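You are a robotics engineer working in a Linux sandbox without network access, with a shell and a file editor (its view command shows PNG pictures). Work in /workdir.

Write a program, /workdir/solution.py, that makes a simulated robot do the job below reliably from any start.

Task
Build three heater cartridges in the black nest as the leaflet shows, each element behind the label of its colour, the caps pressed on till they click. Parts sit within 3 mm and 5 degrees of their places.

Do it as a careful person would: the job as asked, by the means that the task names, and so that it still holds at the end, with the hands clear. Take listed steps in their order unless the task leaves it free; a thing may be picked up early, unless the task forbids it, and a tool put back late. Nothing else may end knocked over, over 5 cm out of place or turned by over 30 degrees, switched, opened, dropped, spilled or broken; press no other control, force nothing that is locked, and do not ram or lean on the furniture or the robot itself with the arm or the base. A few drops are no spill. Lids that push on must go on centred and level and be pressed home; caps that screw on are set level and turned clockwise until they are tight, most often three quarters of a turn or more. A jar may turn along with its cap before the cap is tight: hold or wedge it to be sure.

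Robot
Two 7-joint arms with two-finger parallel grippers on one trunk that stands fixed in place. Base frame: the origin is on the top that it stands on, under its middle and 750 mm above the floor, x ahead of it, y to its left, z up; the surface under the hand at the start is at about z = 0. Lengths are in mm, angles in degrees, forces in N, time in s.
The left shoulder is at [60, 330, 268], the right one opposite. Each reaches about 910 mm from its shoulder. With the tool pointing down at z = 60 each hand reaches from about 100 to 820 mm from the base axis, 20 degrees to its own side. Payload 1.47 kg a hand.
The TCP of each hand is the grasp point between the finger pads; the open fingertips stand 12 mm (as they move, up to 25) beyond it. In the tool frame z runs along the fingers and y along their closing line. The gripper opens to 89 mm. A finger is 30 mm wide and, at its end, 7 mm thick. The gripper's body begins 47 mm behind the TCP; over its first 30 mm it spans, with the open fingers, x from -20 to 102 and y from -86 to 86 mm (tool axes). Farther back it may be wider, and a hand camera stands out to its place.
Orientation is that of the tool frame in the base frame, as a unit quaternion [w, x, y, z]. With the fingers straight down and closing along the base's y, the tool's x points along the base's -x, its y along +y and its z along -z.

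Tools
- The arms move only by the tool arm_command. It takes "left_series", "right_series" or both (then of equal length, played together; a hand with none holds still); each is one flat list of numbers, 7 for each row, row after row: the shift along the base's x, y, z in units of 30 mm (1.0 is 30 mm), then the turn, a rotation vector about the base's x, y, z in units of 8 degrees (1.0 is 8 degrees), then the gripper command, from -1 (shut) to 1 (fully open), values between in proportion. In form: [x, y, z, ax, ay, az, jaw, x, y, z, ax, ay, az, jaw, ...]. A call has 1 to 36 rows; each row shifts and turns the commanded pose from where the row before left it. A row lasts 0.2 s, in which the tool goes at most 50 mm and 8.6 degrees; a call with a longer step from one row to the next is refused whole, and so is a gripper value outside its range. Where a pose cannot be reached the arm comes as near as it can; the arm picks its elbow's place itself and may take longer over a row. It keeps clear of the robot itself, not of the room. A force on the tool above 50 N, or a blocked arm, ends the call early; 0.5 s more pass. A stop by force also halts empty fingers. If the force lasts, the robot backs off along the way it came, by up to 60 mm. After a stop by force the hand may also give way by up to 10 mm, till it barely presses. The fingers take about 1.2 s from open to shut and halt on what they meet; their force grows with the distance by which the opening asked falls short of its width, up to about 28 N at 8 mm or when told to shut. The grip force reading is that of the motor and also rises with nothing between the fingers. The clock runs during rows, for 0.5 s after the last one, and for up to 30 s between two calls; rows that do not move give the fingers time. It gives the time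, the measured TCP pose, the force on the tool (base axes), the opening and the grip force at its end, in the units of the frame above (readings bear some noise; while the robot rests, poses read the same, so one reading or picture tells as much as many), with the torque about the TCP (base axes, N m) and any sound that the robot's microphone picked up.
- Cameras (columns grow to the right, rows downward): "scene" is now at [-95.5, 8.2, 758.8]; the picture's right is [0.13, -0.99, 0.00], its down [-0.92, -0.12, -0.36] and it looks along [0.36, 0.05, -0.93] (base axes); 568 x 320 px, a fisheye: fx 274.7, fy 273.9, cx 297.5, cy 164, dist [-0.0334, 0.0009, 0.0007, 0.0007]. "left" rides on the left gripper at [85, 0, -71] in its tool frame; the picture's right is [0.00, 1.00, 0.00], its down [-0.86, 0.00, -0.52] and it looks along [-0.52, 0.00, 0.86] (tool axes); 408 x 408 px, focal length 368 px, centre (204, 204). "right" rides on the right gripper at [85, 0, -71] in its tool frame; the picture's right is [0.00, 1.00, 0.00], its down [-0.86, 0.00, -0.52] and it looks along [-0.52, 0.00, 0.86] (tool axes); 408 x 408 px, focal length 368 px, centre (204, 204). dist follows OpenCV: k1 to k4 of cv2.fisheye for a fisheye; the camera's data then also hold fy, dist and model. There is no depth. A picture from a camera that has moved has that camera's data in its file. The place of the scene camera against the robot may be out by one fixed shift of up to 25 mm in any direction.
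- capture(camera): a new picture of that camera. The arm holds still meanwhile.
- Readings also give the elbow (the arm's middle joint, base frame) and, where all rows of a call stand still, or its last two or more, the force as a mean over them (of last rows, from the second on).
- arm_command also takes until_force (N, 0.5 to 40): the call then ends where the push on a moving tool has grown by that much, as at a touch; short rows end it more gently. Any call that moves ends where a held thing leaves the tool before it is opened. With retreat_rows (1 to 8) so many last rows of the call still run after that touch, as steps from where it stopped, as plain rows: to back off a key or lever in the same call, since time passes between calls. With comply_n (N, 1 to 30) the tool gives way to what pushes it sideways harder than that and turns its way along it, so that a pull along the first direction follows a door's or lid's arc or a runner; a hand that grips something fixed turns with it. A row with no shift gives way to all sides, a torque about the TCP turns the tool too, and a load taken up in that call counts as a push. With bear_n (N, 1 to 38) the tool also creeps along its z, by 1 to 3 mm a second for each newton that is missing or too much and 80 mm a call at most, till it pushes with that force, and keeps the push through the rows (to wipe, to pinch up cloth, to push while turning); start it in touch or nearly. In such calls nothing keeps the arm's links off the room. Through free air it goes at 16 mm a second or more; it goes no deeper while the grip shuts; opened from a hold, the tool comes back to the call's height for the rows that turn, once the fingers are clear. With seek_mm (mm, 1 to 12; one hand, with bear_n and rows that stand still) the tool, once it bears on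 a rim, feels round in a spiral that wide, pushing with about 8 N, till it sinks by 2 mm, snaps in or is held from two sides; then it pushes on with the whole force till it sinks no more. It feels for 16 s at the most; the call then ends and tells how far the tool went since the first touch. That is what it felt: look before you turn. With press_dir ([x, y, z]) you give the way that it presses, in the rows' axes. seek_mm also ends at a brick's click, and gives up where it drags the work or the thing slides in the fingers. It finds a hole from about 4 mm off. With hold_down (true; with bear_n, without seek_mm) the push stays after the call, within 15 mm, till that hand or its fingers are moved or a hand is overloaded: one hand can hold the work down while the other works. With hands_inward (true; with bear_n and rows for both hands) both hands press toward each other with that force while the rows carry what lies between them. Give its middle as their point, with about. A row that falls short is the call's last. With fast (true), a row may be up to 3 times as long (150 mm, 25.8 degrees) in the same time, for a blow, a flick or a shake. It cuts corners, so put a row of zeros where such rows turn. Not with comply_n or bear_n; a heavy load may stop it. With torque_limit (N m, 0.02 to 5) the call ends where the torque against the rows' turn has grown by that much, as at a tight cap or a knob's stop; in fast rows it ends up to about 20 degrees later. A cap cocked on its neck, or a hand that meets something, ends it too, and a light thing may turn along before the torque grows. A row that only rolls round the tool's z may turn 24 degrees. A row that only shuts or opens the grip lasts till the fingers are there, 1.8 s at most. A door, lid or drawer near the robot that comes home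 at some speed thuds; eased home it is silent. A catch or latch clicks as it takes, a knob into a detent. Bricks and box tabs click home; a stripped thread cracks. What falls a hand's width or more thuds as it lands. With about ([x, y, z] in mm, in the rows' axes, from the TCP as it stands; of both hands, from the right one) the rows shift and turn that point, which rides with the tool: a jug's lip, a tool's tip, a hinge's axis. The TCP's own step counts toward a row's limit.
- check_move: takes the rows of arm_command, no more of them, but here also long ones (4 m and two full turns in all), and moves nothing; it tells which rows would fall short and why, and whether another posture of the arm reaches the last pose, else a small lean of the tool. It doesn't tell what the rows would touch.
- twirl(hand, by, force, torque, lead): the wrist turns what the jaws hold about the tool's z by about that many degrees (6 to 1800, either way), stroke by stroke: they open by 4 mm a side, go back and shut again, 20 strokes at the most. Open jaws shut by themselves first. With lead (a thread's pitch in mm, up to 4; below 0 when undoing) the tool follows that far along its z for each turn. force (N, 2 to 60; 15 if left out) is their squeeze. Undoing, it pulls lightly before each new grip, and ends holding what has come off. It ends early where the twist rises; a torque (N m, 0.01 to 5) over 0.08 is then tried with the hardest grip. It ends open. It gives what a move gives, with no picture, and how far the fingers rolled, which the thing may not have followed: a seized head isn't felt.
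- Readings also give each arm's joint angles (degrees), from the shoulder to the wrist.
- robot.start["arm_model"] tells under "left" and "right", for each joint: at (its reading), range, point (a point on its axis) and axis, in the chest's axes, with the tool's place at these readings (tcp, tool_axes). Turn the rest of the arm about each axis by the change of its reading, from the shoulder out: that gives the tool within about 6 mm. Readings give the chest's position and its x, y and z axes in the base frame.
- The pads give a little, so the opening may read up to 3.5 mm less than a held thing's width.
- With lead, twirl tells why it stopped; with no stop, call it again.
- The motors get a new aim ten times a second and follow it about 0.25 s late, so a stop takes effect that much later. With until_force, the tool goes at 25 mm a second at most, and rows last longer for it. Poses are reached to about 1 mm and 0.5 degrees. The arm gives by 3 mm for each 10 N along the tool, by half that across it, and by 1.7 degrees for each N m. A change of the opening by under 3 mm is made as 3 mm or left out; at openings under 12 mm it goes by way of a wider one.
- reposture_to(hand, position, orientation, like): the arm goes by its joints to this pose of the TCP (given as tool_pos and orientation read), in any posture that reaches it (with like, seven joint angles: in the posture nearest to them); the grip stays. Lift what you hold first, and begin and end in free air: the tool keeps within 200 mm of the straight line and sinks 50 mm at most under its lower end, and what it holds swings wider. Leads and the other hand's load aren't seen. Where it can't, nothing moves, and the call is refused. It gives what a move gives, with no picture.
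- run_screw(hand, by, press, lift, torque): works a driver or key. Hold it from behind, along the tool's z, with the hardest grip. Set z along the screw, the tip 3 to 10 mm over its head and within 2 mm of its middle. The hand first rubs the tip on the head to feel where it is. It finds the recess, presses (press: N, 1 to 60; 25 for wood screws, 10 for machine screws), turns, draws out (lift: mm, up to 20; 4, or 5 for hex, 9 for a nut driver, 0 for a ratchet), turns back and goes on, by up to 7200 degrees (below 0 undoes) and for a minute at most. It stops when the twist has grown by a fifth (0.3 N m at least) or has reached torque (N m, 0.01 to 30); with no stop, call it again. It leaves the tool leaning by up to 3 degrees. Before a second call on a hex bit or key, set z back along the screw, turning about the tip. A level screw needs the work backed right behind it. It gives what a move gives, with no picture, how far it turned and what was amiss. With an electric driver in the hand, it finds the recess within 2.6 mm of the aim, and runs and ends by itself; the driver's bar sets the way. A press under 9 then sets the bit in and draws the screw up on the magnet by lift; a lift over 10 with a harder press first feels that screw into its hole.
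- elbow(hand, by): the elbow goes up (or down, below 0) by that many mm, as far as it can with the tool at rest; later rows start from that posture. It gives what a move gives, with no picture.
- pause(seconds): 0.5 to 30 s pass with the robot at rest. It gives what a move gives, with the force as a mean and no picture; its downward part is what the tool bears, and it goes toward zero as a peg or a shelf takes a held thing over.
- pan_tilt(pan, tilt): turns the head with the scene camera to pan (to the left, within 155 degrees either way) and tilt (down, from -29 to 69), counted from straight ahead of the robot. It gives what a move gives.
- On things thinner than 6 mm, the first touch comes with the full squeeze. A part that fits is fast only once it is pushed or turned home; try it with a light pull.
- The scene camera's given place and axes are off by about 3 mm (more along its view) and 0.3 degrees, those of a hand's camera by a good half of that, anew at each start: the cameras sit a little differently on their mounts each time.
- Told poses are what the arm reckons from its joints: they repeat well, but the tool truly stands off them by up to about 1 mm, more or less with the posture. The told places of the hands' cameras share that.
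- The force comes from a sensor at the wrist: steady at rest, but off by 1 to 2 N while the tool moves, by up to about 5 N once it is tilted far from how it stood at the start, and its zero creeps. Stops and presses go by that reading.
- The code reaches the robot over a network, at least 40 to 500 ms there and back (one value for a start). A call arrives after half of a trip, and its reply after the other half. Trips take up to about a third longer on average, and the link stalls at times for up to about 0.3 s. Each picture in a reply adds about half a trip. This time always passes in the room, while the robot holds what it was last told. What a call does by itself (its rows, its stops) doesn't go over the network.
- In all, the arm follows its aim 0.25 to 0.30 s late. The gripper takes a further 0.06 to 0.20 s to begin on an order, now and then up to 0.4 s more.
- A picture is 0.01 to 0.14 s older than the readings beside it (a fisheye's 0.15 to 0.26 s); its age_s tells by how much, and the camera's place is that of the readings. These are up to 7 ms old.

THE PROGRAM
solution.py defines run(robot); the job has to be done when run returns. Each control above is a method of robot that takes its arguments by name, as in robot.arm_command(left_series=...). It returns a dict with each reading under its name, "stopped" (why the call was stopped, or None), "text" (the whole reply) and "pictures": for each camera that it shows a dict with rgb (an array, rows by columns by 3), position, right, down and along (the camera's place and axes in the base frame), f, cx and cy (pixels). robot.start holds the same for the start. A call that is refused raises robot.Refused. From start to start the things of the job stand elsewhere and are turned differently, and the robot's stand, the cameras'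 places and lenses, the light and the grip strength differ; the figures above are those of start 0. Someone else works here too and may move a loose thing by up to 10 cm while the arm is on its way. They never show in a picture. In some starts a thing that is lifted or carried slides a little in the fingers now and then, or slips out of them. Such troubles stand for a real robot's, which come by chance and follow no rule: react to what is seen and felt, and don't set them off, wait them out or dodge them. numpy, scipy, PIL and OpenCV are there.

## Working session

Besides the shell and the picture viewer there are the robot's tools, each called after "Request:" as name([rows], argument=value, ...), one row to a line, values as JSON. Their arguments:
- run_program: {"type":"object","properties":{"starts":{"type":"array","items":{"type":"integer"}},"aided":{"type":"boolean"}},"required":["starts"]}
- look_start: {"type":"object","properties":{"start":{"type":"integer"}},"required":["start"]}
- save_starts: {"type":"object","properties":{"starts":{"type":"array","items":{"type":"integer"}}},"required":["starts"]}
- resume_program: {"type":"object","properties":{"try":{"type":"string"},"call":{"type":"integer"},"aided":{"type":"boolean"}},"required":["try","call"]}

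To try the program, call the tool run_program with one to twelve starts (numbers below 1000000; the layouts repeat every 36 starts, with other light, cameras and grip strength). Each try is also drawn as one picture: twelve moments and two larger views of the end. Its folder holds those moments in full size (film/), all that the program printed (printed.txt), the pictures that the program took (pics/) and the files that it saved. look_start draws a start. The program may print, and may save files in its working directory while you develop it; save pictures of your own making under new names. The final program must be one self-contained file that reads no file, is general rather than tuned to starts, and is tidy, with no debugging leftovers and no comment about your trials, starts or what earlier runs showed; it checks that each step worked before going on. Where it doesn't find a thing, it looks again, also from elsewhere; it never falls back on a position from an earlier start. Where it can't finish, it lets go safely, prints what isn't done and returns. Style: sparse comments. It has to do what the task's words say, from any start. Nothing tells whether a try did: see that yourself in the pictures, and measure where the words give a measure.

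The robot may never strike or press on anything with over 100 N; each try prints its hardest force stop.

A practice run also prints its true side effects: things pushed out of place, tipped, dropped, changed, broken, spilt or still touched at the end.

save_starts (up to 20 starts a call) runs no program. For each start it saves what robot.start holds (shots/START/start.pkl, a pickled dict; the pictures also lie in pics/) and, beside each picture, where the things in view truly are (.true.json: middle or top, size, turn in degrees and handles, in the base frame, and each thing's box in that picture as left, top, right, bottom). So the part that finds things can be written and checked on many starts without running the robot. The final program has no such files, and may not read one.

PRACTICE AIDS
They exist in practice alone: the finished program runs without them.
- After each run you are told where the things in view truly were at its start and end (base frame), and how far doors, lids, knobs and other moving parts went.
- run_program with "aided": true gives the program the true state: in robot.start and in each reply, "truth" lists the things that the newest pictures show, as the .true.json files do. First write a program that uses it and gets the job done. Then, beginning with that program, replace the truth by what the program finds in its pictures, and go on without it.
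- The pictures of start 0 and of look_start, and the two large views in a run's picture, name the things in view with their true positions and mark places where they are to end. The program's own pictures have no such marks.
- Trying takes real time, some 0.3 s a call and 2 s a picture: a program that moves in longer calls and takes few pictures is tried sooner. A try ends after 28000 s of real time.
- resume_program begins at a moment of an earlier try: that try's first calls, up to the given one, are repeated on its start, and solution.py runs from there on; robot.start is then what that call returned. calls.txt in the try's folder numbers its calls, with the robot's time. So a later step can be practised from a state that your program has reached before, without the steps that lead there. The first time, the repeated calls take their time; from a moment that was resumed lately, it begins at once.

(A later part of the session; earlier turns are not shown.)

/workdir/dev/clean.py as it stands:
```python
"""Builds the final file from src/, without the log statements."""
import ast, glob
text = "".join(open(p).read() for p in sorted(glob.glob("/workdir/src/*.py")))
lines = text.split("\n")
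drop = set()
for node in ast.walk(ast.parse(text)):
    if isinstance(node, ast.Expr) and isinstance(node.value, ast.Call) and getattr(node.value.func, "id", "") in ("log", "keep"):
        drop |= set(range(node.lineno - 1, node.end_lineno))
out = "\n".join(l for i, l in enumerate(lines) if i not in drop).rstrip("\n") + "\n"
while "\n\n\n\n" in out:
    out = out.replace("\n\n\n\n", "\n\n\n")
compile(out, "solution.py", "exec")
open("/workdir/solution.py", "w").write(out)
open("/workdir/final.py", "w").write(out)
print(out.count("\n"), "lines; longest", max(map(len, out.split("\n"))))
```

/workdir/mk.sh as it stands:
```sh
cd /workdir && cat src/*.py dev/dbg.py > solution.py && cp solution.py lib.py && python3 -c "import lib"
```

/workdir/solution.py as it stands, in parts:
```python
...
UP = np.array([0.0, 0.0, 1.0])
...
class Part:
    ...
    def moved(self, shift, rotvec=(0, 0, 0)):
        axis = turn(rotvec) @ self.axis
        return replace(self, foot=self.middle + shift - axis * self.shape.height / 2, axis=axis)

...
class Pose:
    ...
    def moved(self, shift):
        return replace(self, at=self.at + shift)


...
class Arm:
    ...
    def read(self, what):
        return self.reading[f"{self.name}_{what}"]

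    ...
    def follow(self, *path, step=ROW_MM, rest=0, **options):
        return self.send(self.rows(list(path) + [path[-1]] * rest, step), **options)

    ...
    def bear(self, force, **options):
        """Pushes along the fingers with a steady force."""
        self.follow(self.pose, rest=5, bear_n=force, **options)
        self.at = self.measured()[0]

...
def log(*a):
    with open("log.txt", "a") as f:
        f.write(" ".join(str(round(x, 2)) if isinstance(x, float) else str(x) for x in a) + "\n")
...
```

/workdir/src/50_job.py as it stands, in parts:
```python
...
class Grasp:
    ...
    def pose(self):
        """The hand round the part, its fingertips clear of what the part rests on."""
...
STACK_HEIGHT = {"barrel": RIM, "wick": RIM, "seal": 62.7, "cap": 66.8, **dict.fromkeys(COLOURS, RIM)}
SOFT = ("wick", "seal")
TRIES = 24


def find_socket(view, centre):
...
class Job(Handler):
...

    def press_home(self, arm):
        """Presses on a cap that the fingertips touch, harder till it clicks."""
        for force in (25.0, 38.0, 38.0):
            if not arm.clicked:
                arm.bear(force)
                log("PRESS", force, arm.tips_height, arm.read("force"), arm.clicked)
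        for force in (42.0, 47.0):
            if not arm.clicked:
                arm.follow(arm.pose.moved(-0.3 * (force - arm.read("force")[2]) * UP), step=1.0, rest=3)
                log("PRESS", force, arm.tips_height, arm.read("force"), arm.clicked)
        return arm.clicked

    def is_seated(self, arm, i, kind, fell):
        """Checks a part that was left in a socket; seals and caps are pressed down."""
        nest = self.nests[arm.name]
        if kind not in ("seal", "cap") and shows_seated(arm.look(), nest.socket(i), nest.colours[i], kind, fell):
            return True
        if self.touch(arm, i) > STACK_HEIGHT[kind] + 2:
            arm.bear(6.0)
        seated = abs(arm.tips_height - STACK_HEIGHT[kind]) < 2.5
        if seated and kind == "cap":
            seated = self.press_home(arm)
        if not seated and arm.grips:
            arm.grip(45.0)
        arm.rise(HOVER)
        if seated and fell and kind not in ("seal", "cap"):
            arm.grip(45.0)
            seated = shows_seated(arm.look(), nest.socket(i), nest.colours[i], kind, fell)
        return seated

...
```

Request:
run_program(starts=[332,333,334,335,336,337,338,339,340,341], aided=true)

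```text
start 332: the program ran to its end; ended at 959 s after 540 calls; force stops 0; side effects: none; picture: runs/028_start332/film.png
truly, at the start (base frame, mm): cartridge barrel middle [304.0, 214.0, 26.0], turned -86.0 degrees; red heater element middle [330.0, 261.0, 33.0], turned 78.0 degrees; wick tube middle [173.0, -344.0, 20.0], turned 84.0 degrees; silicone seal middle [411.0, -29.0, 4.0], turned 91.0 degrees; cartridge barrel middle [49.0, 190.0, 26.0], turned 94.0 degrees; yellow heater element middle [370.0, 334.0, 33.0], turned -81.0 degrees; wick tube middle [433.0, -260.0, 20.0], turned -123.0 degrees; silicone seal middle [448.0, -363.0, 4.0], turned 28.0 degrees; cartridge barrel middle [180.0, -1.0, 26.0], turned 33.0 degrees; blue heater element middle [258.0, 321.0, 33.0], turned 107.0 degrees; wick tube middle [448.0, -101.0, 20.0], turned -25.0 degrees; silicone seal middle [100.0, -143.0, 4.0], turned -104.0 degrees; end cap middle [104.0, -225.0, 8.0], turned -98.0 degrees; end cap middle [319.0, -165.0, 8.0], turned -60.0 degrees; end cap middle [263.0, -310.0, 8.0], turned -103.0 degrees; leaflet middle [626.0, 61.0, 133.0], turned -89.0 degrees
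truly, at the end (base frame, mm): cartridge barrel middle [297.0, 82.0, 32.0], turned -108.0 degrees; red heater element middle [297.0, 82.0, 43.0], turned 56.0 degrees; silicone seal middle [298.0, 21.0, 59.0], turned 107.0 degrees; cartridge barrel middle [297.0, 20.0, 32.0], turned 121.0 degrees; yellow heater element middle [298.0, 21.0, 43.0], turned -105.0 degrees; cartridge barrel middle [297.0, -42.0, 32.0], turned 92.0 degrees; blue heater element middle [298.0, -42.0, 43.0], turned 52.0 degrees; end cap middle [297.0, 82.0, 59.0], turned -106.0 degrees; end cap middle [297.0, -42.0, 59.0], turned -41.0 degrees; end cap middle [297.0, 20.0, 59.0], turned -53.0 degrees; stock carton middle [647.0, -500.0, 50.0], turned -87.0 degrees
The barrel has slipped out of the fingers.
The yellow element has slipped out of the fingers.
The wick has slipped out of the fingers.
The wick has slipped out of the fingers.
The wick has slipped out of the fingers.
All three cartridges are built.

start 333: the program ran to its end; ended at 650 s after 423 calls; force stops 0; side effects: none; picture: runs/028_start333/film.png
truly, at the start (base frame, mm): cartridge barrel middle [396.0, 459.0, 26.0], turned -126.0 degrees; red heater element middle [255.0, 435.0, 33.0], turned -106.0 degrees; wick tube middle [368.0, 149.0, 20.0], turned 34.0 degrees; silicone seal middle [399.0, 10.0, 4.0], turned -180.0 degrees; cartridge barrel middle [421.0, 96.0, 26.0], turned 11.0 degrees; yellow heater element middle [445.0, 304.0, 33.0], turned 179.0 degrees; wick tube middle [286.0, -43.0, 20.0], turned 4.0 degrees; silicone seal middle [137.0, 58.0, 4.0], turned -27.0 degrees; cartridge barrel middle [163.0, 184.0, 26.0], turned 83.0 degrees; blue heater element middle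 [234.0, 286.0, 33.0], turned -176.0 degrees; wick tube middle [186.0, -18.0, 20.0], turned -162.0 degrees; end cap middle [200.0, -128.0, 8.0], turned -125.0 degrees; end cap middle [268.0, -250.0, 8.0], turned 99.0 degrees; end cap middle [453.0, -204.0, 8.0], turned -118.0 degrees; leaflet middle [611.0, 238.0, 133.0], turned -86.0 degrees
truly, at the end (base frame, mm): cartridge barrel middle [298.0, 182.0, 32.0], turned -151.0 degrees; red heater element middle [297.0, 182.0, 43.0], turned -158.0 degrees; cartridge barrel middle [297.0, 120.0, 32.0], turned 4.0 degrees; yellow heater element middle [297.0, 120.0, 43.0], turned 142.0 degrees; silicone seal middle [297.0, 182.0, 59.0], turned 29.0 degrees; wick tube middle [297.0, 182.0, 35.0], turned -139.0 degrees; silicone seal middle [297.0, 120.0, 59.0], turned 58.0 degrees; end cap middle [298.0, 182.0, 59.0], turned -98.0 degrees; end cap middle [297.0, 58.0, 59.0], turned 137.0 degrees; end cap middle [297.0, 120.0, 59.0], turned -74.0 degrees; stock carton middle [647.0, -400.0, 50.0], turned -87.0 degrees; leaflet middle [611.0, 238.0, 133.0], turned -86.0 degrees
The barrel is not where it was seen.
The barrel has slipped out of the fingers.
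The blue element has slipped out of the fingers.
The seal has slipped out of the fingers.
All three cartridges are built.

start 334: the program ran to its end; ended at 816 s after 503 calls; force stops 0; side effects: none; picture: runs/028_start334/film.png
truly, at the start (base frame, mm): cartridge barrel middle [277.0, 240.0, 26.0], turned 27.0 degrees; red heater element middle [349.0, 183.0, 33.0], turned -65.0 degrees; wick tube middle [434.0, 27.0, 20.0], turned 78.0 degrees; cartridge barrel middle [430.0, 247.0, 26.0], turned 12.0 degrees; yellow heater element middle [350.0, 352.0, 33.0], turned -10.0 degrees; wick tube middle [66.0, -83.0, 20.0], turned -30.0 degrees; silicone seal middle [408.0, 122.0, 4.0], turned -88.0 degrees; cartridge barrel middle [331.0, -139.0, 26.0], turned -85.0 degrees; blue heater element middle [218.0, 316.0, 33.0], turned -99.0 degrees; wick tube middle [401.0, 173.0, 20.0], turned 40.0 degrees; silicone seal middle [462.0, -284.0, 4.0], turned 101.0 degrees; end cap middle [95.0, -177.0, 8.0], turned -103.0 degrees; end cap middle [226.0, -234.0, 8.0], turned -67.0 degrees; end cap middle [342.0, -313.0, 8.0], turned -126.0 degrees; leaflet middle [598.0, 5.0, 133.0], turned -86.0 degrees
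truly, at the end (base frame, mm): cartridge barrel middle [297.0, 82.0, 32.0], turned 3.0 degrees; red heater element middle [298.0, 82.0, 43.0], turned -84.0 degrees; wick tube middle [298.0, 20.0, 35.0], turned 58.0 degrees; cartridge barrel middle [297.0, 20.0, 32.0], turned -28.0 degrees; yellow heater element middle [298.0, 20.0, 43.0], turned -37.0 degrees; silicone seal middle [298.0, 82.0, 59.0], turned -173.0 degrees; wick tube middle [298.0, 82.0, 35.0], turned 7.0 degrees; silicone seal middle [298.0, 20.0, 59.0], turned 151.0 degrees; end cap middle [297.0, 82.0, 59.0], turned -120.0 degrees; end cap middle [297.0, 20.0, 59.0], turned -42.0 degrees; end cap middle [298.0, -42.0, 59.0], turned -77.0 degrees; stock carton middle [647.0, -500.0, 50.0], turned -87.0 degrees
The barrel has slipped out of the fingers.
The yellow element has slipped out of the fingers.
The yellow element has slipped out of the fingers.
The seal has slipped out of the fingers.
The cap has slid in the fingers and is taken afresh.
All three cartridges are built.

start 335: the program ran to its end; ended at 745 s after 479 calls; force stops 0; side effects: none; picture: runs/028_start335/film.png
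truly, at the start (base frame, mm): cartridge barrel middle [374.0, 253.0, 26.0], turned 130.0 degrees; red heater element middle [157.0, 180.0, 33.0], turned -74.0 degrees; wick tube middle [259.0, -283.0, 20.0], turned 163.0 degrees; silicone seal middle [202.0, -265.0, 4.0], turned 153.0 degrees; cartridge barrel middle [292.0, 110.0, 26.0], turned -23.0 degrees; yellow heater element middle [350.0, 113.0, 33.0], turned 120.0 degrees; wick tube middle [303.0, -154.0, 20.0], turned -7.0 degrees; silicone seal middle [-73.0, -289.0, 4.0], turned -126.0 degrees; cartridge barrel middle [316.0, -46.0, 26.0], turned -48.0 degrees; blue heater element middle [227.0, 165.0, 33.0], turned 176.0 degrees; wick tube middle [366.0, -173.0, 20.0], turned 25.0 degrees; silicone seal middle [152.0, -197.0, 4.0], turned -155.0 degrees; end cap middle [58.0, -223.0, 8.0], turned -97.0 degrees; end cap middle [312.0, -246.0, 8.0], turned -99.0 degrees; end cap middle [190.0, -404.0, 8.0], turned -122.0 degrees; leaflet middle [522.0, -110.0, 133.0], turned -92.0 degrees
truly, at the end (base frame, mm): cartridge barrel middle [197.0, 33.0, 32.0], turned 78.0 degrees; red heater element middle [197.0, 33.0, 43.0], turned -82.0 degrees; cartridge barrel middle [197.0, -30.0, 32.0], turned -52.0 degrees; yellow heater element middle [197.0, -30.0, 43.0], turned 93.0 degrees; cartridge barrel middle [197.0, -92.0, 32.0], turned -60.0 degrees; blue heater element middle [197.0, -92.0, 43.0], turned 19.0 degrees; end cap middle [197.0, 33.0, 59.0], turned -74.0 degrees; end cap middle [197.0, -92.0, 59.0], turned -72.0 degrees; end cap middle [197.0, -30.0, 59.0], turned -28.0 degrees; stock carton middle [547.0, -550.0, 50.0], turned -87.0 degrees; leaflet middle [522.0, -110.0, 133.0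], turned -92.0 degrees
The barrel has slipped out of the fingers.
The blue element has slipped out of the fingers.
The cap has slipped out of the fingers.
All three cartridges are built.

start 336: the program ran to its end; ended at 780 s after 465 calls; force stops 0; side effects: none; picture: runs/028_start336/film.png
truly, at the start (base frame, mm): cartridge barrel middle [204.0, 269.0, 26.0], turned 146.0 degrees; red heater element middle [377.0, 257.0, 33.0], turned 39.0 degrees; wick tube middle [395.0, -3.0, 20.0], turned 150.0 degrees; silicone seal middle [67.0, -149.0, 4.0], turned 54.0 degrees; cartridge barrel middle [385.0, 190.0, 26.0], turned -7.0 degrees; yellow heater element middle [395.0, 425.0, 33.0], turned -120.0 degrees; wick tube middle [443.0, -184.0, 20.0], turned -148.0 degrees; silicone seal middle [235.0, -291.0, 4.0], turned 18.0 degrees; cartridge barrel middle [444.0, 105.0, 26.0], turned -72.0 degrees; blue heater element middle [193.0, 376.0, 33.0], turned 129.0 degrees; wick tube middle [181.0, 132.0, 20.0], turned 24.0 degrees; silicone seal middle [304.0, -188.0, 4.0], turned 30.0 degrees; end cap middle [232.0, -162.0, 8.0], turned -91.0 degrees; end cap middle [187.0, -70.0, 8.0], turned -39.0 degrees; end cap middle [369.0, -190.0, 8.0], turned -68.0 degrees; leaflet middle [621.0, 21.0, 133.0], turned -88.0 degrees
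truly, at the end (base frame, mm): red heater element middle [298.0, 183.0, 43.0], turned 2.0 degrees; wick tube middle [297.0, 182.0, 35.0], turned 149.0 degrees; silicone seal middle [298.0, 183.0, 59.0], turned 22.0 degrees; cartridge barrel middle [298.0, 182.0, 32.0], turned -16.0 degrees; yellow heater element middle [298.0, 120.0, 43.0], turned -176.0 degrees; silicone seal middle [298.0, 120.0, 59.0], turned 69.0 degrees; cartridge barrel middle [297.0, 120.0, 32.0], turned -86.0 degrees; end cap middle [298.0, 182.0, 59.0], turned -52.0 degrees; end cap middle [297.0, 58.0, 59.0], turned -44.0 degrees; end cap middle [297.0, 120.0, 59.0], turned -30.0 degrees; stock carton middle [647.0, -400.0, 50.0], turned -87.0 degrees
The barrel has slipped out of the fingers.
The red element has slipped out of the fingers.
The wick has slipped out of the fingers.
All three cartridges are built.

start 337: the program ran to its end; ended at 776 s after 491 calls; force stops 0; side effects: none; picture: runs/028_start337/film.png
truly, at the start (base frame, mm): cartridge barrel middle [348.0, 151.0, 26.0], turned -42.0 degrees; red heater element middle [312.0, 338.0, 33.0], turned -75.0 degrees; wick tube middle [96.0, 31.0, 20.0], turned -117.0 degrees; cartridge barrel middle [184.0, 77.0, 26.0], turned 121.0 degrees; yellow heater element middle [322.0, 282.0, 33.0], turned -93.0 degrees; wick tube middle [404.0, 31.0, 20.0], turned 13.0 degrees; silicone seal middle [311.0, -200.0, 4.0], turned 106.0 degrees; cartridge barrel middle [117.0, 211.0, 26.0], turned 129.0 degrees; blue heater element middle [183.0, 217.0, 33.0], turned 71.0 degrees; wick tube middle [375.0, -367.0, 20.0], turned 46.0 degrees; silicone seal middle [404.0, -70.0, 4.0], turned 65.0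 degrees; end cap middle [149.0, -220.0, 8.0], turned -111.0 degrees; end cap middle [269.0, -352.0, 8.0], turned -59.0 degrees; end cap middle [493.0, -252.0, 8.0], turned 168.0 degrees; leaflet middle [597.0, 42.0, 133.0], turned -89.0 degrees
truly, at the end (base frame, mm): cartridge barrel middle [297.0, -42.0, 32.0], turned -60.0 degrees; red heater element middle [298.0, 82.0, 43.0], turned -124.0 degrees; wick tube middle [298.0, 83.0, 35.0], turned -95.0 degrees; silicone seal middle [298.0, 21.0, 59.0], turned 72.0 degrees; cartridge barrel middle [297.0, 82.0, 32.0], turned 140.0 degrees; cartridge barrel middle [298.0, 20.0, 32.0], turned -174.0 degrees; blue heater element middle [297.0, -42.0, 43.0], turned 139.0 degrees; silicone seal middle [297.0, 82.0, 59.0], turned 93.0 degrees; end cap middle [297.0, 82.0, 59.0], turned -102.0 degrees; end cap middle [298.0, 21.0, 60.0], turned -14.0 degrees; end cap middle [297.0, -42.0, 59.0], turned -161.0 degrees; stock carton middle [647.0, -500.0, 50.0], turned -87.0 degrees
The barrel has slipped out of the fingers.
The blue element has slipped out of the fingers.
The cap has slipped out of the fingers.
All three cartridges are built.

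start 338: the program ran to its end; ended at 778 s after 509 calls; force stops 0; side effects: none; picture: runs/028_start338/film.png
truly, at the start (base frame, mm): cartridge barrel middle [95.0, 224.0, 26.0], turned 122.0 degrees; red heater element middle [210.0, 248.0, 33.0], turned -92.0 degrees; wick tube middle [332.0, -119.0, 20.0], turned 168.0 degrees; silicone seal middle [118.0, -173.0, 4.0], turned -166.0 degrees; cartridge barrel middle [234.0, -66.0, 26.0], turned -47.0 degrees; yellow heater element middle [270.0, 257.0, 33.0], turned 177.0 degrees; wick tube middle [150.0, 31.0, 20.0], turned 147.0 degrees; silicone seal middle [391.0, 3.0, 4.0], turned 79.0 degrees; cartridge barrel middle [585.0, 247.0, 26.0], turned -125.0 degrees; blue heater element middle [171.0, 158.0, 33.0], turned -83.0 degrees; silicone seal middle [419.0, -309.0, 4.0], turned 47.0 degrees; end cap middle [170.0, -247.0, 8.0], turned -62.0 degrees; end cap middle [315.0, -328.0, 8.0], turned -30.0 degrees; end cap middle [253.0, -179.0, 8.0], turned -81.0 degrees; leaflet middle [614.0, -11.0, 133.0], turned -92.0 degrees; stock carton middle [647.0, -500.0, 50.0], turned -87.0 degrees
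truly, at the end (base frame, mm): cartridge barrel middle [297.0, 20.0, 32.0], turned 155.0 degrees; red heater element middle [297.0, 82.0, 43.0], turned 6.0 degrees; cartridge barrel middle [297.0, 82.0, 32.0], turned -26.0 degrees; yellow heater element middle [298.0, 20.0, 43.0], turned 143.0 degrees; wick tube middle [298.0, 82.0, 35.0], turned 166.0 degrees; end cap middle [297.0, 82.0, 59.0], turned -40.0 degrees; end cap middle [297.0, 20.0, 59.0], turned -6.0 degrees; end cap middle [297.0, -42.0, 59.0], turned -69.0 degrees; stock carton middle [647.0, -500.0, 50.0], turned -87.0 degrees
The barrel has slipped out of the fingers.
The red element has slipped out of the fingers.
The cap has slipped out of the fingers.
All three cartridges are built.

start 339: the program ran to its end; ended at 625 s after 410 calls; force stops 0; side effects: none; picture: runs/028_start339/film.png
truly, at the start (base frame, mm): cartridge barrel middle [449.0, 411.0, 26.0], turned -119.0 degrees; red heater element middle [443.0, 335.0, 33.0], turned -54.0 degrees; wick tube middle [202.0, 103.0, 20.0], turned -71.0 degrees; yellow heater element middle [395.0, 316.0, 33.0], turned -78.0 degrees; wick tube middle [365.0, -53.0, 20.0], turned 37.0 degrees; cartridge barrel middle [428.0, 214.0, 26.0], turned 91.0 degrees; blue heater element middle [193.0, 312.0, 33.0], turned -169.0 degrees; wick tube middle [278.0, 239.0, 20.0], turned 55.0 degrees; end cap middle [162.0, -235.0, 8.0], turned -54.0 degrees; end cap middle [311.0, -290.0, 8.0], turned -113.0 degrees; end cap middle [333.0, -200.0, 8.0], turned 151.0 degrees; leaflet middle [623.0, 132.0, 133.0], turned -88.0 degrees
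truly, at the end (base frame, mm): cartridge barrel middle [297.0, 132.0, 32.0], turned -136.0 degrees; red heater element middle [296.0, 132.0, 43.0], turned -61.0 degrees; wick tube middle [298.0, 70.0, 35.0], turned -61.0 degrees; silicone seal middle [298.0, 70.0, 59.0], turned 58.0 degrees; cartridge barrel middle [297.0, 70.0, 32.0], turned 61.0 degrees; wick tube middle [297.0, 132.0, 35.0], turned 67.0 degrees; silicone seal middle [296.0, 132.0, 59.0], turned 171.0 degrees; end cap middle [297.0, 132.0, 59.0], turned -36.0 degrees; end cap middle [297.0, 8.0, 59.0], turned -67.0 degrees; end cap middle [297.0, 70.0, 59.0], turned -175.0 degrees; stock carton middle [647.0, -450.0, 50.0], turned -87.0 degrees
The barrel has slipped out of the fingers.
The red element has slipped out of the fingers.
The seal has slipped out of the fingers.
All three cartridges are built.

start 340: the program ran to its end; ended at 753 s after 470 calls; force stops 0; side effects: none; picture: runs/028_start340/film.png
truly, at the start (base frame, mm): cartridge barrel middle [275.0, 305.0, 26.0], turned 21.0 degrees; red heater element middle [276.0, 396.0, 33.0], turned -73.0 degrees; wick tube middle [393.0, 11.0, 20.0], turned -114.0 degrees; silicone seal middle [148.0, 182.0, 4.0], turned 10.0 degrees; cartridge barrel middle [299.0, 505.0, 26.0], turned 176.0 degrees; yellow heater element middle [415.0, 387.0, 33.0], turned -104.0 degrees; wick tube middle [597.0, -215.0, 20.0], turned -47.0 degrees; cartridge barrel middle [431.0, 144.0, 26.0], turned -103.0 degrees; blue heater element middle [159.0, 270.0, 33.0], turned -174.0 degrees; wick tube middle [206.0, 80.0, 20.0], turned -73.0 degrees; silicone seal middle [67.0, -188.0, 4.0], turned 24.0 degrees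; end cap middle [151.0, -103.0, 8.0], turned -119.0 degrees; end cap middle [402.0, -135.0, 8.0], turned -63.0 degrees; end cap middle [322.0, -135.0, 8.0], turned -110.0 degrees; leaflet middle [624.0, 110.0, 133.0], turned -88.0 degrees
truly, at the end (base frame, mm): cartridge barrel middle [297.0, 182.0, 32.0], turned -5.0 degrees; red heater element middle [297.0, 182.0, 43.0], turned -104.0 degrees; wick tube middle [297.0, 120.0, 35.0], turned 89.0 degrees; silicone seal middle [297.0, 182.0, 59.0], turned 22.0 degrees; cartridge barrel middle [297.0, 120.0, 32.0], turned 97.0 degrees; yellow heater element middle [297.0, 120.0, 43.0], turned -153.0 degrees; wick tube middle [298.0, 182.0, 35.0], turned -44.0 degrees; end cap middle [297.0, 182.0, 59.0], turned -123.0 degrees; end cap middle [297.0, 120.0, 59.0], turned -31.0 degrees; end cap middle [297.0, 58.0, 59.0], turned -89.0 degrees; stock carton middle [647.0, -400.0, 50.0], turned -87.0 degrees
The barrel has slipped out of the fingers.
The red element has slipped out of the fingers.
The wick has slipped out of the fingers.
All three cartridges are built.

start 341: the program ran to its end; ended at 1057 s after 659 calls; force stops 0; side effects: none; picture: runs/028_start341/film.png
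truly, at the start (base frame, mm): cartridge barrel middle [286.0, 154.0, 26.0], turned -180.0 degrees; red heater element middle [407.0, 191.0, 33.0], turned -108.0 degrees; wick tube middle [261.0, -232.0, 20.0], turned -2.0 degrees; silicone seal middle [201.0, -293.0, 4.0], turned -72.0 degrees; cartridge barrel middle [172.0, 145.0, 26.0], turned -96.0 degrees; yellow heater element middle [328.0, 254.0, 33.0], turned -67.0 degrees; wick tube middle [148.0, -191.0, 20.0], turned -9.0 degrees; cartridge barrel middle [117.0, 201.0, 26.0], turned 21.0 degrees; blue heater element middle [205.0, 269.0, 33.0], turned -148.0 degrees; wick tube middle [94.0, -174.0, 20.0], turned 23.0 degrees; silicone seal middle [163.0, 15.0, 4.0], turned -32.0 degrees; end cap middle [246.0, -359.0, 8.0], turned -94.0 degrees; end cap middle [314.0, -280.0, 8.0], turned -70.0 degrees; end cap middle [312.0, -364.0, 8.0], turned -91.0 degrees; leaflet middle [550.0, -100.0, 133.0], turned -107.0 degrees; stock carton middle [647.0, -550.0, 50.0], turned -87.0 degrees
truly, at the end (base frame, mm): cartridge barrel middle [297.0, 32.0, 32.0], turned 175.0 degrees; red heater element middle [297.0, 32.0, 43.0], turned 161.0 degrees; cartridge barrel middle [297.0, -30.0, 32.0], turned 64.0 degrees; yellow heater element middle [297.0, -30.0, 43.0], turned -111.0 degrees; wick tube middle [297.0, -30.0, 35.0], turned 36.0 degrees; silicone seal middle [297.0, 32.0, 59.0], turned 161.0 degrees; wick tube middle [297.0, 32.0, 35.0], turned 7.0 degrees; end cap middle [297.0, 32.0, 59.0], turned -28.0 degrees; end cap middle [297.0, -30.0, 59.0], turned -60.0 degrees; end cap middle [297.0, -92.0, 59.0], turned -37.0 degrees; leaflet middle [550.0, -100.0, 133.0], turned -107.0 degrees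; stock carton middle [647.0, -550.0, 50.0], turned -87.0 degrees
The barrel has slipped out of the fingers.
The red element has slipped out of the fingers.
The seal has slipped out of the fingers.
All three cartridges are built.
```

```bash
cd /workdir; sh mk.sh; grep -n -E "cap|TOUCH [0-9]|PRESS|heard" runs/028_start337/log.txt | grep -v "^[0-9]*:parts" | sed -e 's/  */ /g' | cut -c1-230 | tail -42; echo; for d in runs/025_* runs/026_* runs/028_*; do echo -n "$d: "; grep "PRESS.*True" $d/log.txt | awk '{printf "%s@%s ", $2,$3}'; echo; done | cut -c14-100
```

```text
432:mouth cap upright 0.79 0.99
580:TOUCH 63.01
612:TOUCH 63.11
646:TOUCH 63.01
649:pick cap upright [ 494.06 -252.17 0. ] right -64.84 0 cost 33.55
655:mouth cap upright 0.98 1.0
656:confirm cap [ 494.06 -252.17 0. ] [ 493.82 -253.23 0. ] upright 0.9
672:STOP cap [ 0.41 -0.14 60.62] tips 64.35 w 38.4
675:STOP cap [ 0.52 0.32 56.02] tips 59.75 w 38.4
677:SEEK cap [ 1.35 -0.24 51.32] tips 55.05
683:TOUCH 68.21
684:right at [298.3 -41.8 91.9] err [ 1.4 1.2 -1.5] F [-4.2, -6.5, 23.7] w 20.7 5.8 t 666.9 gap 229 heard: snap
685:PRESS 25.0 66.73 [-4.2, -6.5, 23.7] True
688:BUILT cap 0
689:pick cap upright [ 270.66 -352.71 0. ] right -6.15 3 cost 44.56
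693:mouth cap upright 0.89 1.0
694:confirm cap [ 270.66 -352.71 0. ] [ 270.36 -352.58 0. ] upright 0.91
704:right at [ 273.5 -291.5 128. ] err [ 0.1 0.02 -0.08] F [0.0, -0.2, 0.7] w 43.9 0.1 t 683.8 gap 197 heard: thud
705:XDROP cap 0.16 1
706:DROPPED cap [ 275.27 -291.66 108.1 ]
711:mouth cap upright 0.87 1.01
712:mouth cap upright 0.72 0.94
714:pick cap upright [ 269.64 -347.24 0. ] right -4.7 3 cost 42.7
718:mouth cap upright 0.89 1.0
719:confirm cap [ 269.64 -347.24 0. ] [ 269.97 -347.27 0. ] upright 0.9
736:STOP cap [ 0.27 -0.1 60.53] tips 64.2 w 38.9
739:STOP cap [ 0.78 1.5 51.83] tips 55.5 w 38.9
740:right at [297.8 20. 80.1] err [-0.3 -0.3 0.5] F [0.6, 0.2, 0.3] w 50.8 0.0 t 710.0 gap 282 heard: snap
746:TOUCH 68.01
748:BUILT cap 1
749:pick cap upright [ 150.48 -220.06 0. ] right 50.55 18 cost 55.16
753:mouth cap upright 0.81 1.0
754:confirm cap [ 150.48 -220.06 0. ] [ 150.38 -219.41 0. ] upright 0.81
771:pick cap upright [ 167.4 -109.8 0. ] right 64.0 0 cost 20.93
775:mouth cap upright 0.94 1.0
776:confirm cap [ 167.4 -109.8 0. ] [ 167.72 -109.84 0. ] upright 0.93
792:STOP cap [ 0.05 0.2 60.88] tips 64.5 w 38.9
795:STOP cap [ 0.9 1.42 52.28] tips 55.9 w 38.9
802:TOUCH 68.41
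803:right at [297.9 83. 91.7] err [ 0.2 1.5 -1.9] F [-5.7, -8.7, 26.0] w 19.6 1.7 t 772.4 gap 314 heard: snap
804:PRESS 25.0 66.52 [-5.7, -8.7, 26.0] True
807:BUILT cap 2

t141: 25.0@66.52 25.0@66.41 25.0@65.8 
t182: 25.0@64.52 25.0@64.68 25.0@64.81 
t300: 25.0@66.02 25.0@65.81 25.0@65.72 
t301: 25.0@66.2 25.0@65.92 25.0@66.32 
t302: 38.0@66.1 25.0@66.12 25.0@66.21 
t303: 25.0@66.4 25.0@66.42 25.0@66.41 
t304: 38.0@66.11 25.0@65.4 25.0@66.41 
t305: 25.0@65.82 25.0@65.82 25.0@65.72 
t306: 25.0@66.01 25.0@65.52 25.0@65.92 
t307: 25.0@66.01 25.0@66.1 25.0@66.21 
t33: 38.0@66.0 25.0@65.8 25.0@66.32 
t69: 38.0@64.86 25.0@66.11 25.0@66.0 
t308: 25.0@66.22 25.0@65.92 38.0@66.3 
t309: 38.0@65.9 25.0@66.12 25.0@66.32 
t310: 25.0@66.4 38.0@66.1 38.0@66.01 
t311: 38.0@66.1 25.0@66.12 25.0@66.21 
t312: 25.0@66.12 38.0@66.2 25.0@66.31 
t313: 25.0@66.41 25.0@66.21 25.0@66.21 
t314: 25.0@66.41 38.0@65.7 25.0@66.22 
t315: 25.0@65.72 38.0@64.8 25.0@66.1 
t316: 25.0@66.12 25.0@66.31 38.0@65.9 
t317: 25.0@66.01 25.0@66.11 25.0@66.21 
t318: 25.0@65.81 25.0@65.45 25.0@66.41 
t319: 25.0@65.71 25.0@66.12 38.0@65.51 
t332: 25.0@66.22 25.0@66.31 25.0@66.51 
t333: 25.0@65.72 25.0@65.52 25.0@66.38 
t334: 25.0@66.72 38.0@66.5 25.0@66.81 
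t335: 38.0@66.5 25.0@66.2 25.0@66.62 
t336: 25.0@66.42 25.0@65.93 25.0@66.22 
t337: 25.0@66.73 25.0@66.52 
t338: 25.0@66.41 25.0@66.62 
t339: 25.0@66.42 25.0@66.42 25.0@65.48 
t340: 25.0@66.31 25.0@66.41 25.0@66.51 
t341: 25.0@66.03 25.0@66.23 25.0@65.44 
```

```bash
cd /workdir; python3 - <<'E'
p='src/50_job.py'; s=open(p).read()
a=s[s.index("    def press_home(self, arm):"):s.index("    def is_seated(")]
b='''    def press_home(self, arm):
        """Presses on a cap that the fingertips touch, harder till it has clicked and is right down."""
        for force in (25.0, 38.0, 38.0, 42.0, 47.0):
            if force <= MAX_BEARING:
                arm.bear(force)
            else:
                arm.follow(arm.pose.moved(-GIVE * (force - arm.read("force")[2]) * UP), step=1.0, rest=3)
            log("PRESS", force, arm.tips_height, arm.read("force"), arm.clicked)
            if arm.clicked and arm.tips_height < STACK_HEIGHT["cap"] + 0.6:
                break
        return arm.clicked

'''
s=s.replace(a,b)
s=s.replace('TRIES = 24\n','TRIES = 24\nMAX_BEARING, GIVE = 38.0, 0.3   # the most that bear_n takes; how far the arm gives for each newton\n')
open(p,'w').write(s)
E
sh mk.sh; python3 dev/clean.py; md5sum solution.py; grep -n -A14 "def press_home" solution.py; grep -n -E "DROPPED|XDROP" runs/028_start332/log.txt runs/028_start334/log.txt | cut -c1-120
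```

```text
1853 lines; longest 120
7baae7ce5fab3f608f395e485f729c6f  solution.py
1741:    def press_home(self, arm):
1742-        """Presses on a cap that the fingertips touch, harder till it has clicked and is right down."""
1743-        for force in (25.0, 38.0, 38.0, 42.0, 47.0):
1744-            if force <= MAX_BEARING:
1745-                arm.bear(force)
1746-            else:
1747-                arm.follow(arm.pose.moved(-GIVE * (force - arm.read("force")[2]) * UP), step=1.0, rest=3)
1748-            if arm.clicked and arm.tips_height < STACK_HEIGHT["cap"] + 0.6:
1749-                break
1750-        return arm.clicked
1751-
1752-    def is_seated(self, arm, i, kind, fell):
1753-        """Checks a part that was left in a socket; seals and caps are pressed down."""
1754-        nest = self.nests[arm.name]
1755-        if kind not in ("seal", "cap") and shows_seated(arm.look(), nest.socket(i), nest.colours[i], kind, fell):
runs/028_start332/log.txt:106:XDROP barrel 0.31 1
runs/028_start332/log.txt:107:DROPPED barrel [215.92   5.5  125.91]
runs/028_start332/log.txt:313:XDROP yellow 0.31 1
runs/028_start332/log.txt:314:DROPPED yellow [346.78 235.31 133.44]
runs/028_start332/log.txt:497:XDROP wick 0.64 2
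runs/028_start332/log.txt:498:DROPPED wick [297.38 -91.42 119.98]
runs/028_start332/log.txt:519:DROPPED wick [ 275.51 -199.05   59.57]
runs/028_start332/log.txt:612:DROPPED wick [297.18  80.9   93.31]
runs/028_start334/log.txt:138:XDROP barrel 0.6 0
runs/028_start334/log.txt:139:DROPPED barrel [310.11 -80.11 125.98]
runs/028_start334/log.txt:193:XDROP yellow 0.26 1
runs/028_start334/log.txt:194:DROPPED yellow [335.05 266.12 132.82]
runs/028_start334/log.txt:213:DROPPED yellow [374.89 341.94 103.95]
runs/028_start334/log.txt:588:XDROP seal 0.43 2
runs/028_start334/log.txt:589:DROPPED seal [359.17 104.72 103.47]
```

```bash
cd /workdir; sed -n 498,625p runs/028_start332/log.txt | grep -E "^(pick|confirm by|STOP|SEEK|EASED|TOUCH|SEATED|DROPPED|looked|aside|held|in hand|BUILT)|left the" | sed -e 's/  */ /g' -e 's/\(\.[0-9]\)[0-9]*/\1/g' | cut -c1-170; grep -n -B7 "DROPPED wick \[297.18" runs/028_start332/log.txt | sed -e 's/  */ /g' | cut -c1-200
```

```text
DROPPED wick [297.3 -91.4 119.9]
looked at [297.3 -91.4 119.9] [('wick', 'lying', [276.0, -198.0], 0.7)] MISSING []
pick wick lying [ 256.9 -204.2 12.4 ] right 16.6 25 cost 33.5
right at [ 285.9 -195.4 30.8] err [-0.1 0.0 0.5] F [-0.4, 0.7, 1.7] w 22.3 2.7 t 552.6 gap 219 stopped in row 1 (right hand): the held thing left the tool; the commanded 
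held [-20.1 0. 29.7] [ 0.9 0. -0.4] seen [ 0.1 -0.7 0. ] 0.5
right at [ 285.8 -196. 78. ] err [ -0.1 -0.6 -52.8] F [-0.4, 0.4, 0.3] w 17.6 0.1 t 554.3 gap 199 stopped in row 4 (right hand): the held thing left the tool; the command
DROPPED wick [ 275.5 -199.0 59.5]
looked at [ 275.5 -199.0 59.5] [('wick', 'lying', [272.0, -200.0], 0.7)] MISSING []
pick wick lying [ 253.1 -205.7 12.4 ] right 15.1 33 cost 32.9
looked at [ 272.5 -200.2 12.4 ] [('wick', 'lying', [271.0, -201.0], 0.7)] MISSING []
pick wick lying [ 252.1 -206.1 12.4 ] right 15.5 33 cost 31.5
held [-18.0 0. 33.5] [ 0.8 0. -0.5] seen [ 0.2 -0.0 -0. ] 0.7
aside Pose(at=array([ 406.5, -243.9, 33.3]), yaw=61.0, lean=-57.0) upright [ 415.4 -227.9 20. ]
pick wick upright [ 415.4 -227.9 0. ] right 16.0 0 cost 29.0
looked at [ 416.8 -226.8 20. ] [] MISSING []
pick wick upright [ 416.9 -227.2 0. ] right -13.9 0 cost 27.3
held [-0.4 0. 53.3] [ 0. 0. -1.] seen [-0.3 -0.1 0. ] 0.9
in hand [0.0 0.0 0. ] 0.9 0.9 w 19.1
STOP wick [ 0.3 0.8 73.3] tips 101.5 w 19.1
EASED 22.0 3.1
right at [297.4 81. 126.7] err [-0.5 -0.3 0. ] F [-0.7, 0.2, 0.3] w 20.9 0.0 t 647.2 gap 286 stopped in row 2 (right hand): the held thing left the tool; the commanded po
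DROPPED wick [297.1 80.9 93.3]
SEATED? wick barrel [ 0.0 -0.2 -18. ] 0.7 stem 0.7 1.0 across 0.0 filled 0.7
BUILT wick 2
pick seal upright [ 447.6 -363.8 0. ] right -5.0 0 cost 27.3
605-right at [297.4 81.6 137.3] err [-0.51 0.28 -0.09] F [-0.4, 0.3, 0.6] w 19.1 5.4 t 641.2 gap 283 
606-right at [297.5 81.6 137.2] err [-0.41 0.28 -0.19] F [-0.5, 0.3, 0.5] w 19.1 6.0 t 642.4 gap 283 
607-right at [298.2 82.1 126.7] err [0.29 0.78 7.31] F [-0.6, 0.2, 0.5] w 19.1 6.1 t 644.6 gap 287 stopped in row 7 (right hand): the force on the tool changed by as much as was asked; the commanded p
608-STOP wick [ 0.37 0.88 73.31] tips 101.51 w 19.1
609-right at [297.8 81.1 126.6] err [-0.4 -1. -0.1] F [-0.6, -0.2, 0.3] w 22.0 3.1 t 646.2 gap 286 
610-EASED 22.0 3.1
611-right at [297.4 81. 126.7] err [-0.51 -0.32 0. ] F [-0.7, 0.2, 0.3] w 20.9 0.0 t 647.2 gap 286 stopped in row 2 (right hand): the held thing left the tool; the commanded pose is now the measured o
612:DROPPED wick [297.18 80.9 93.31]
```

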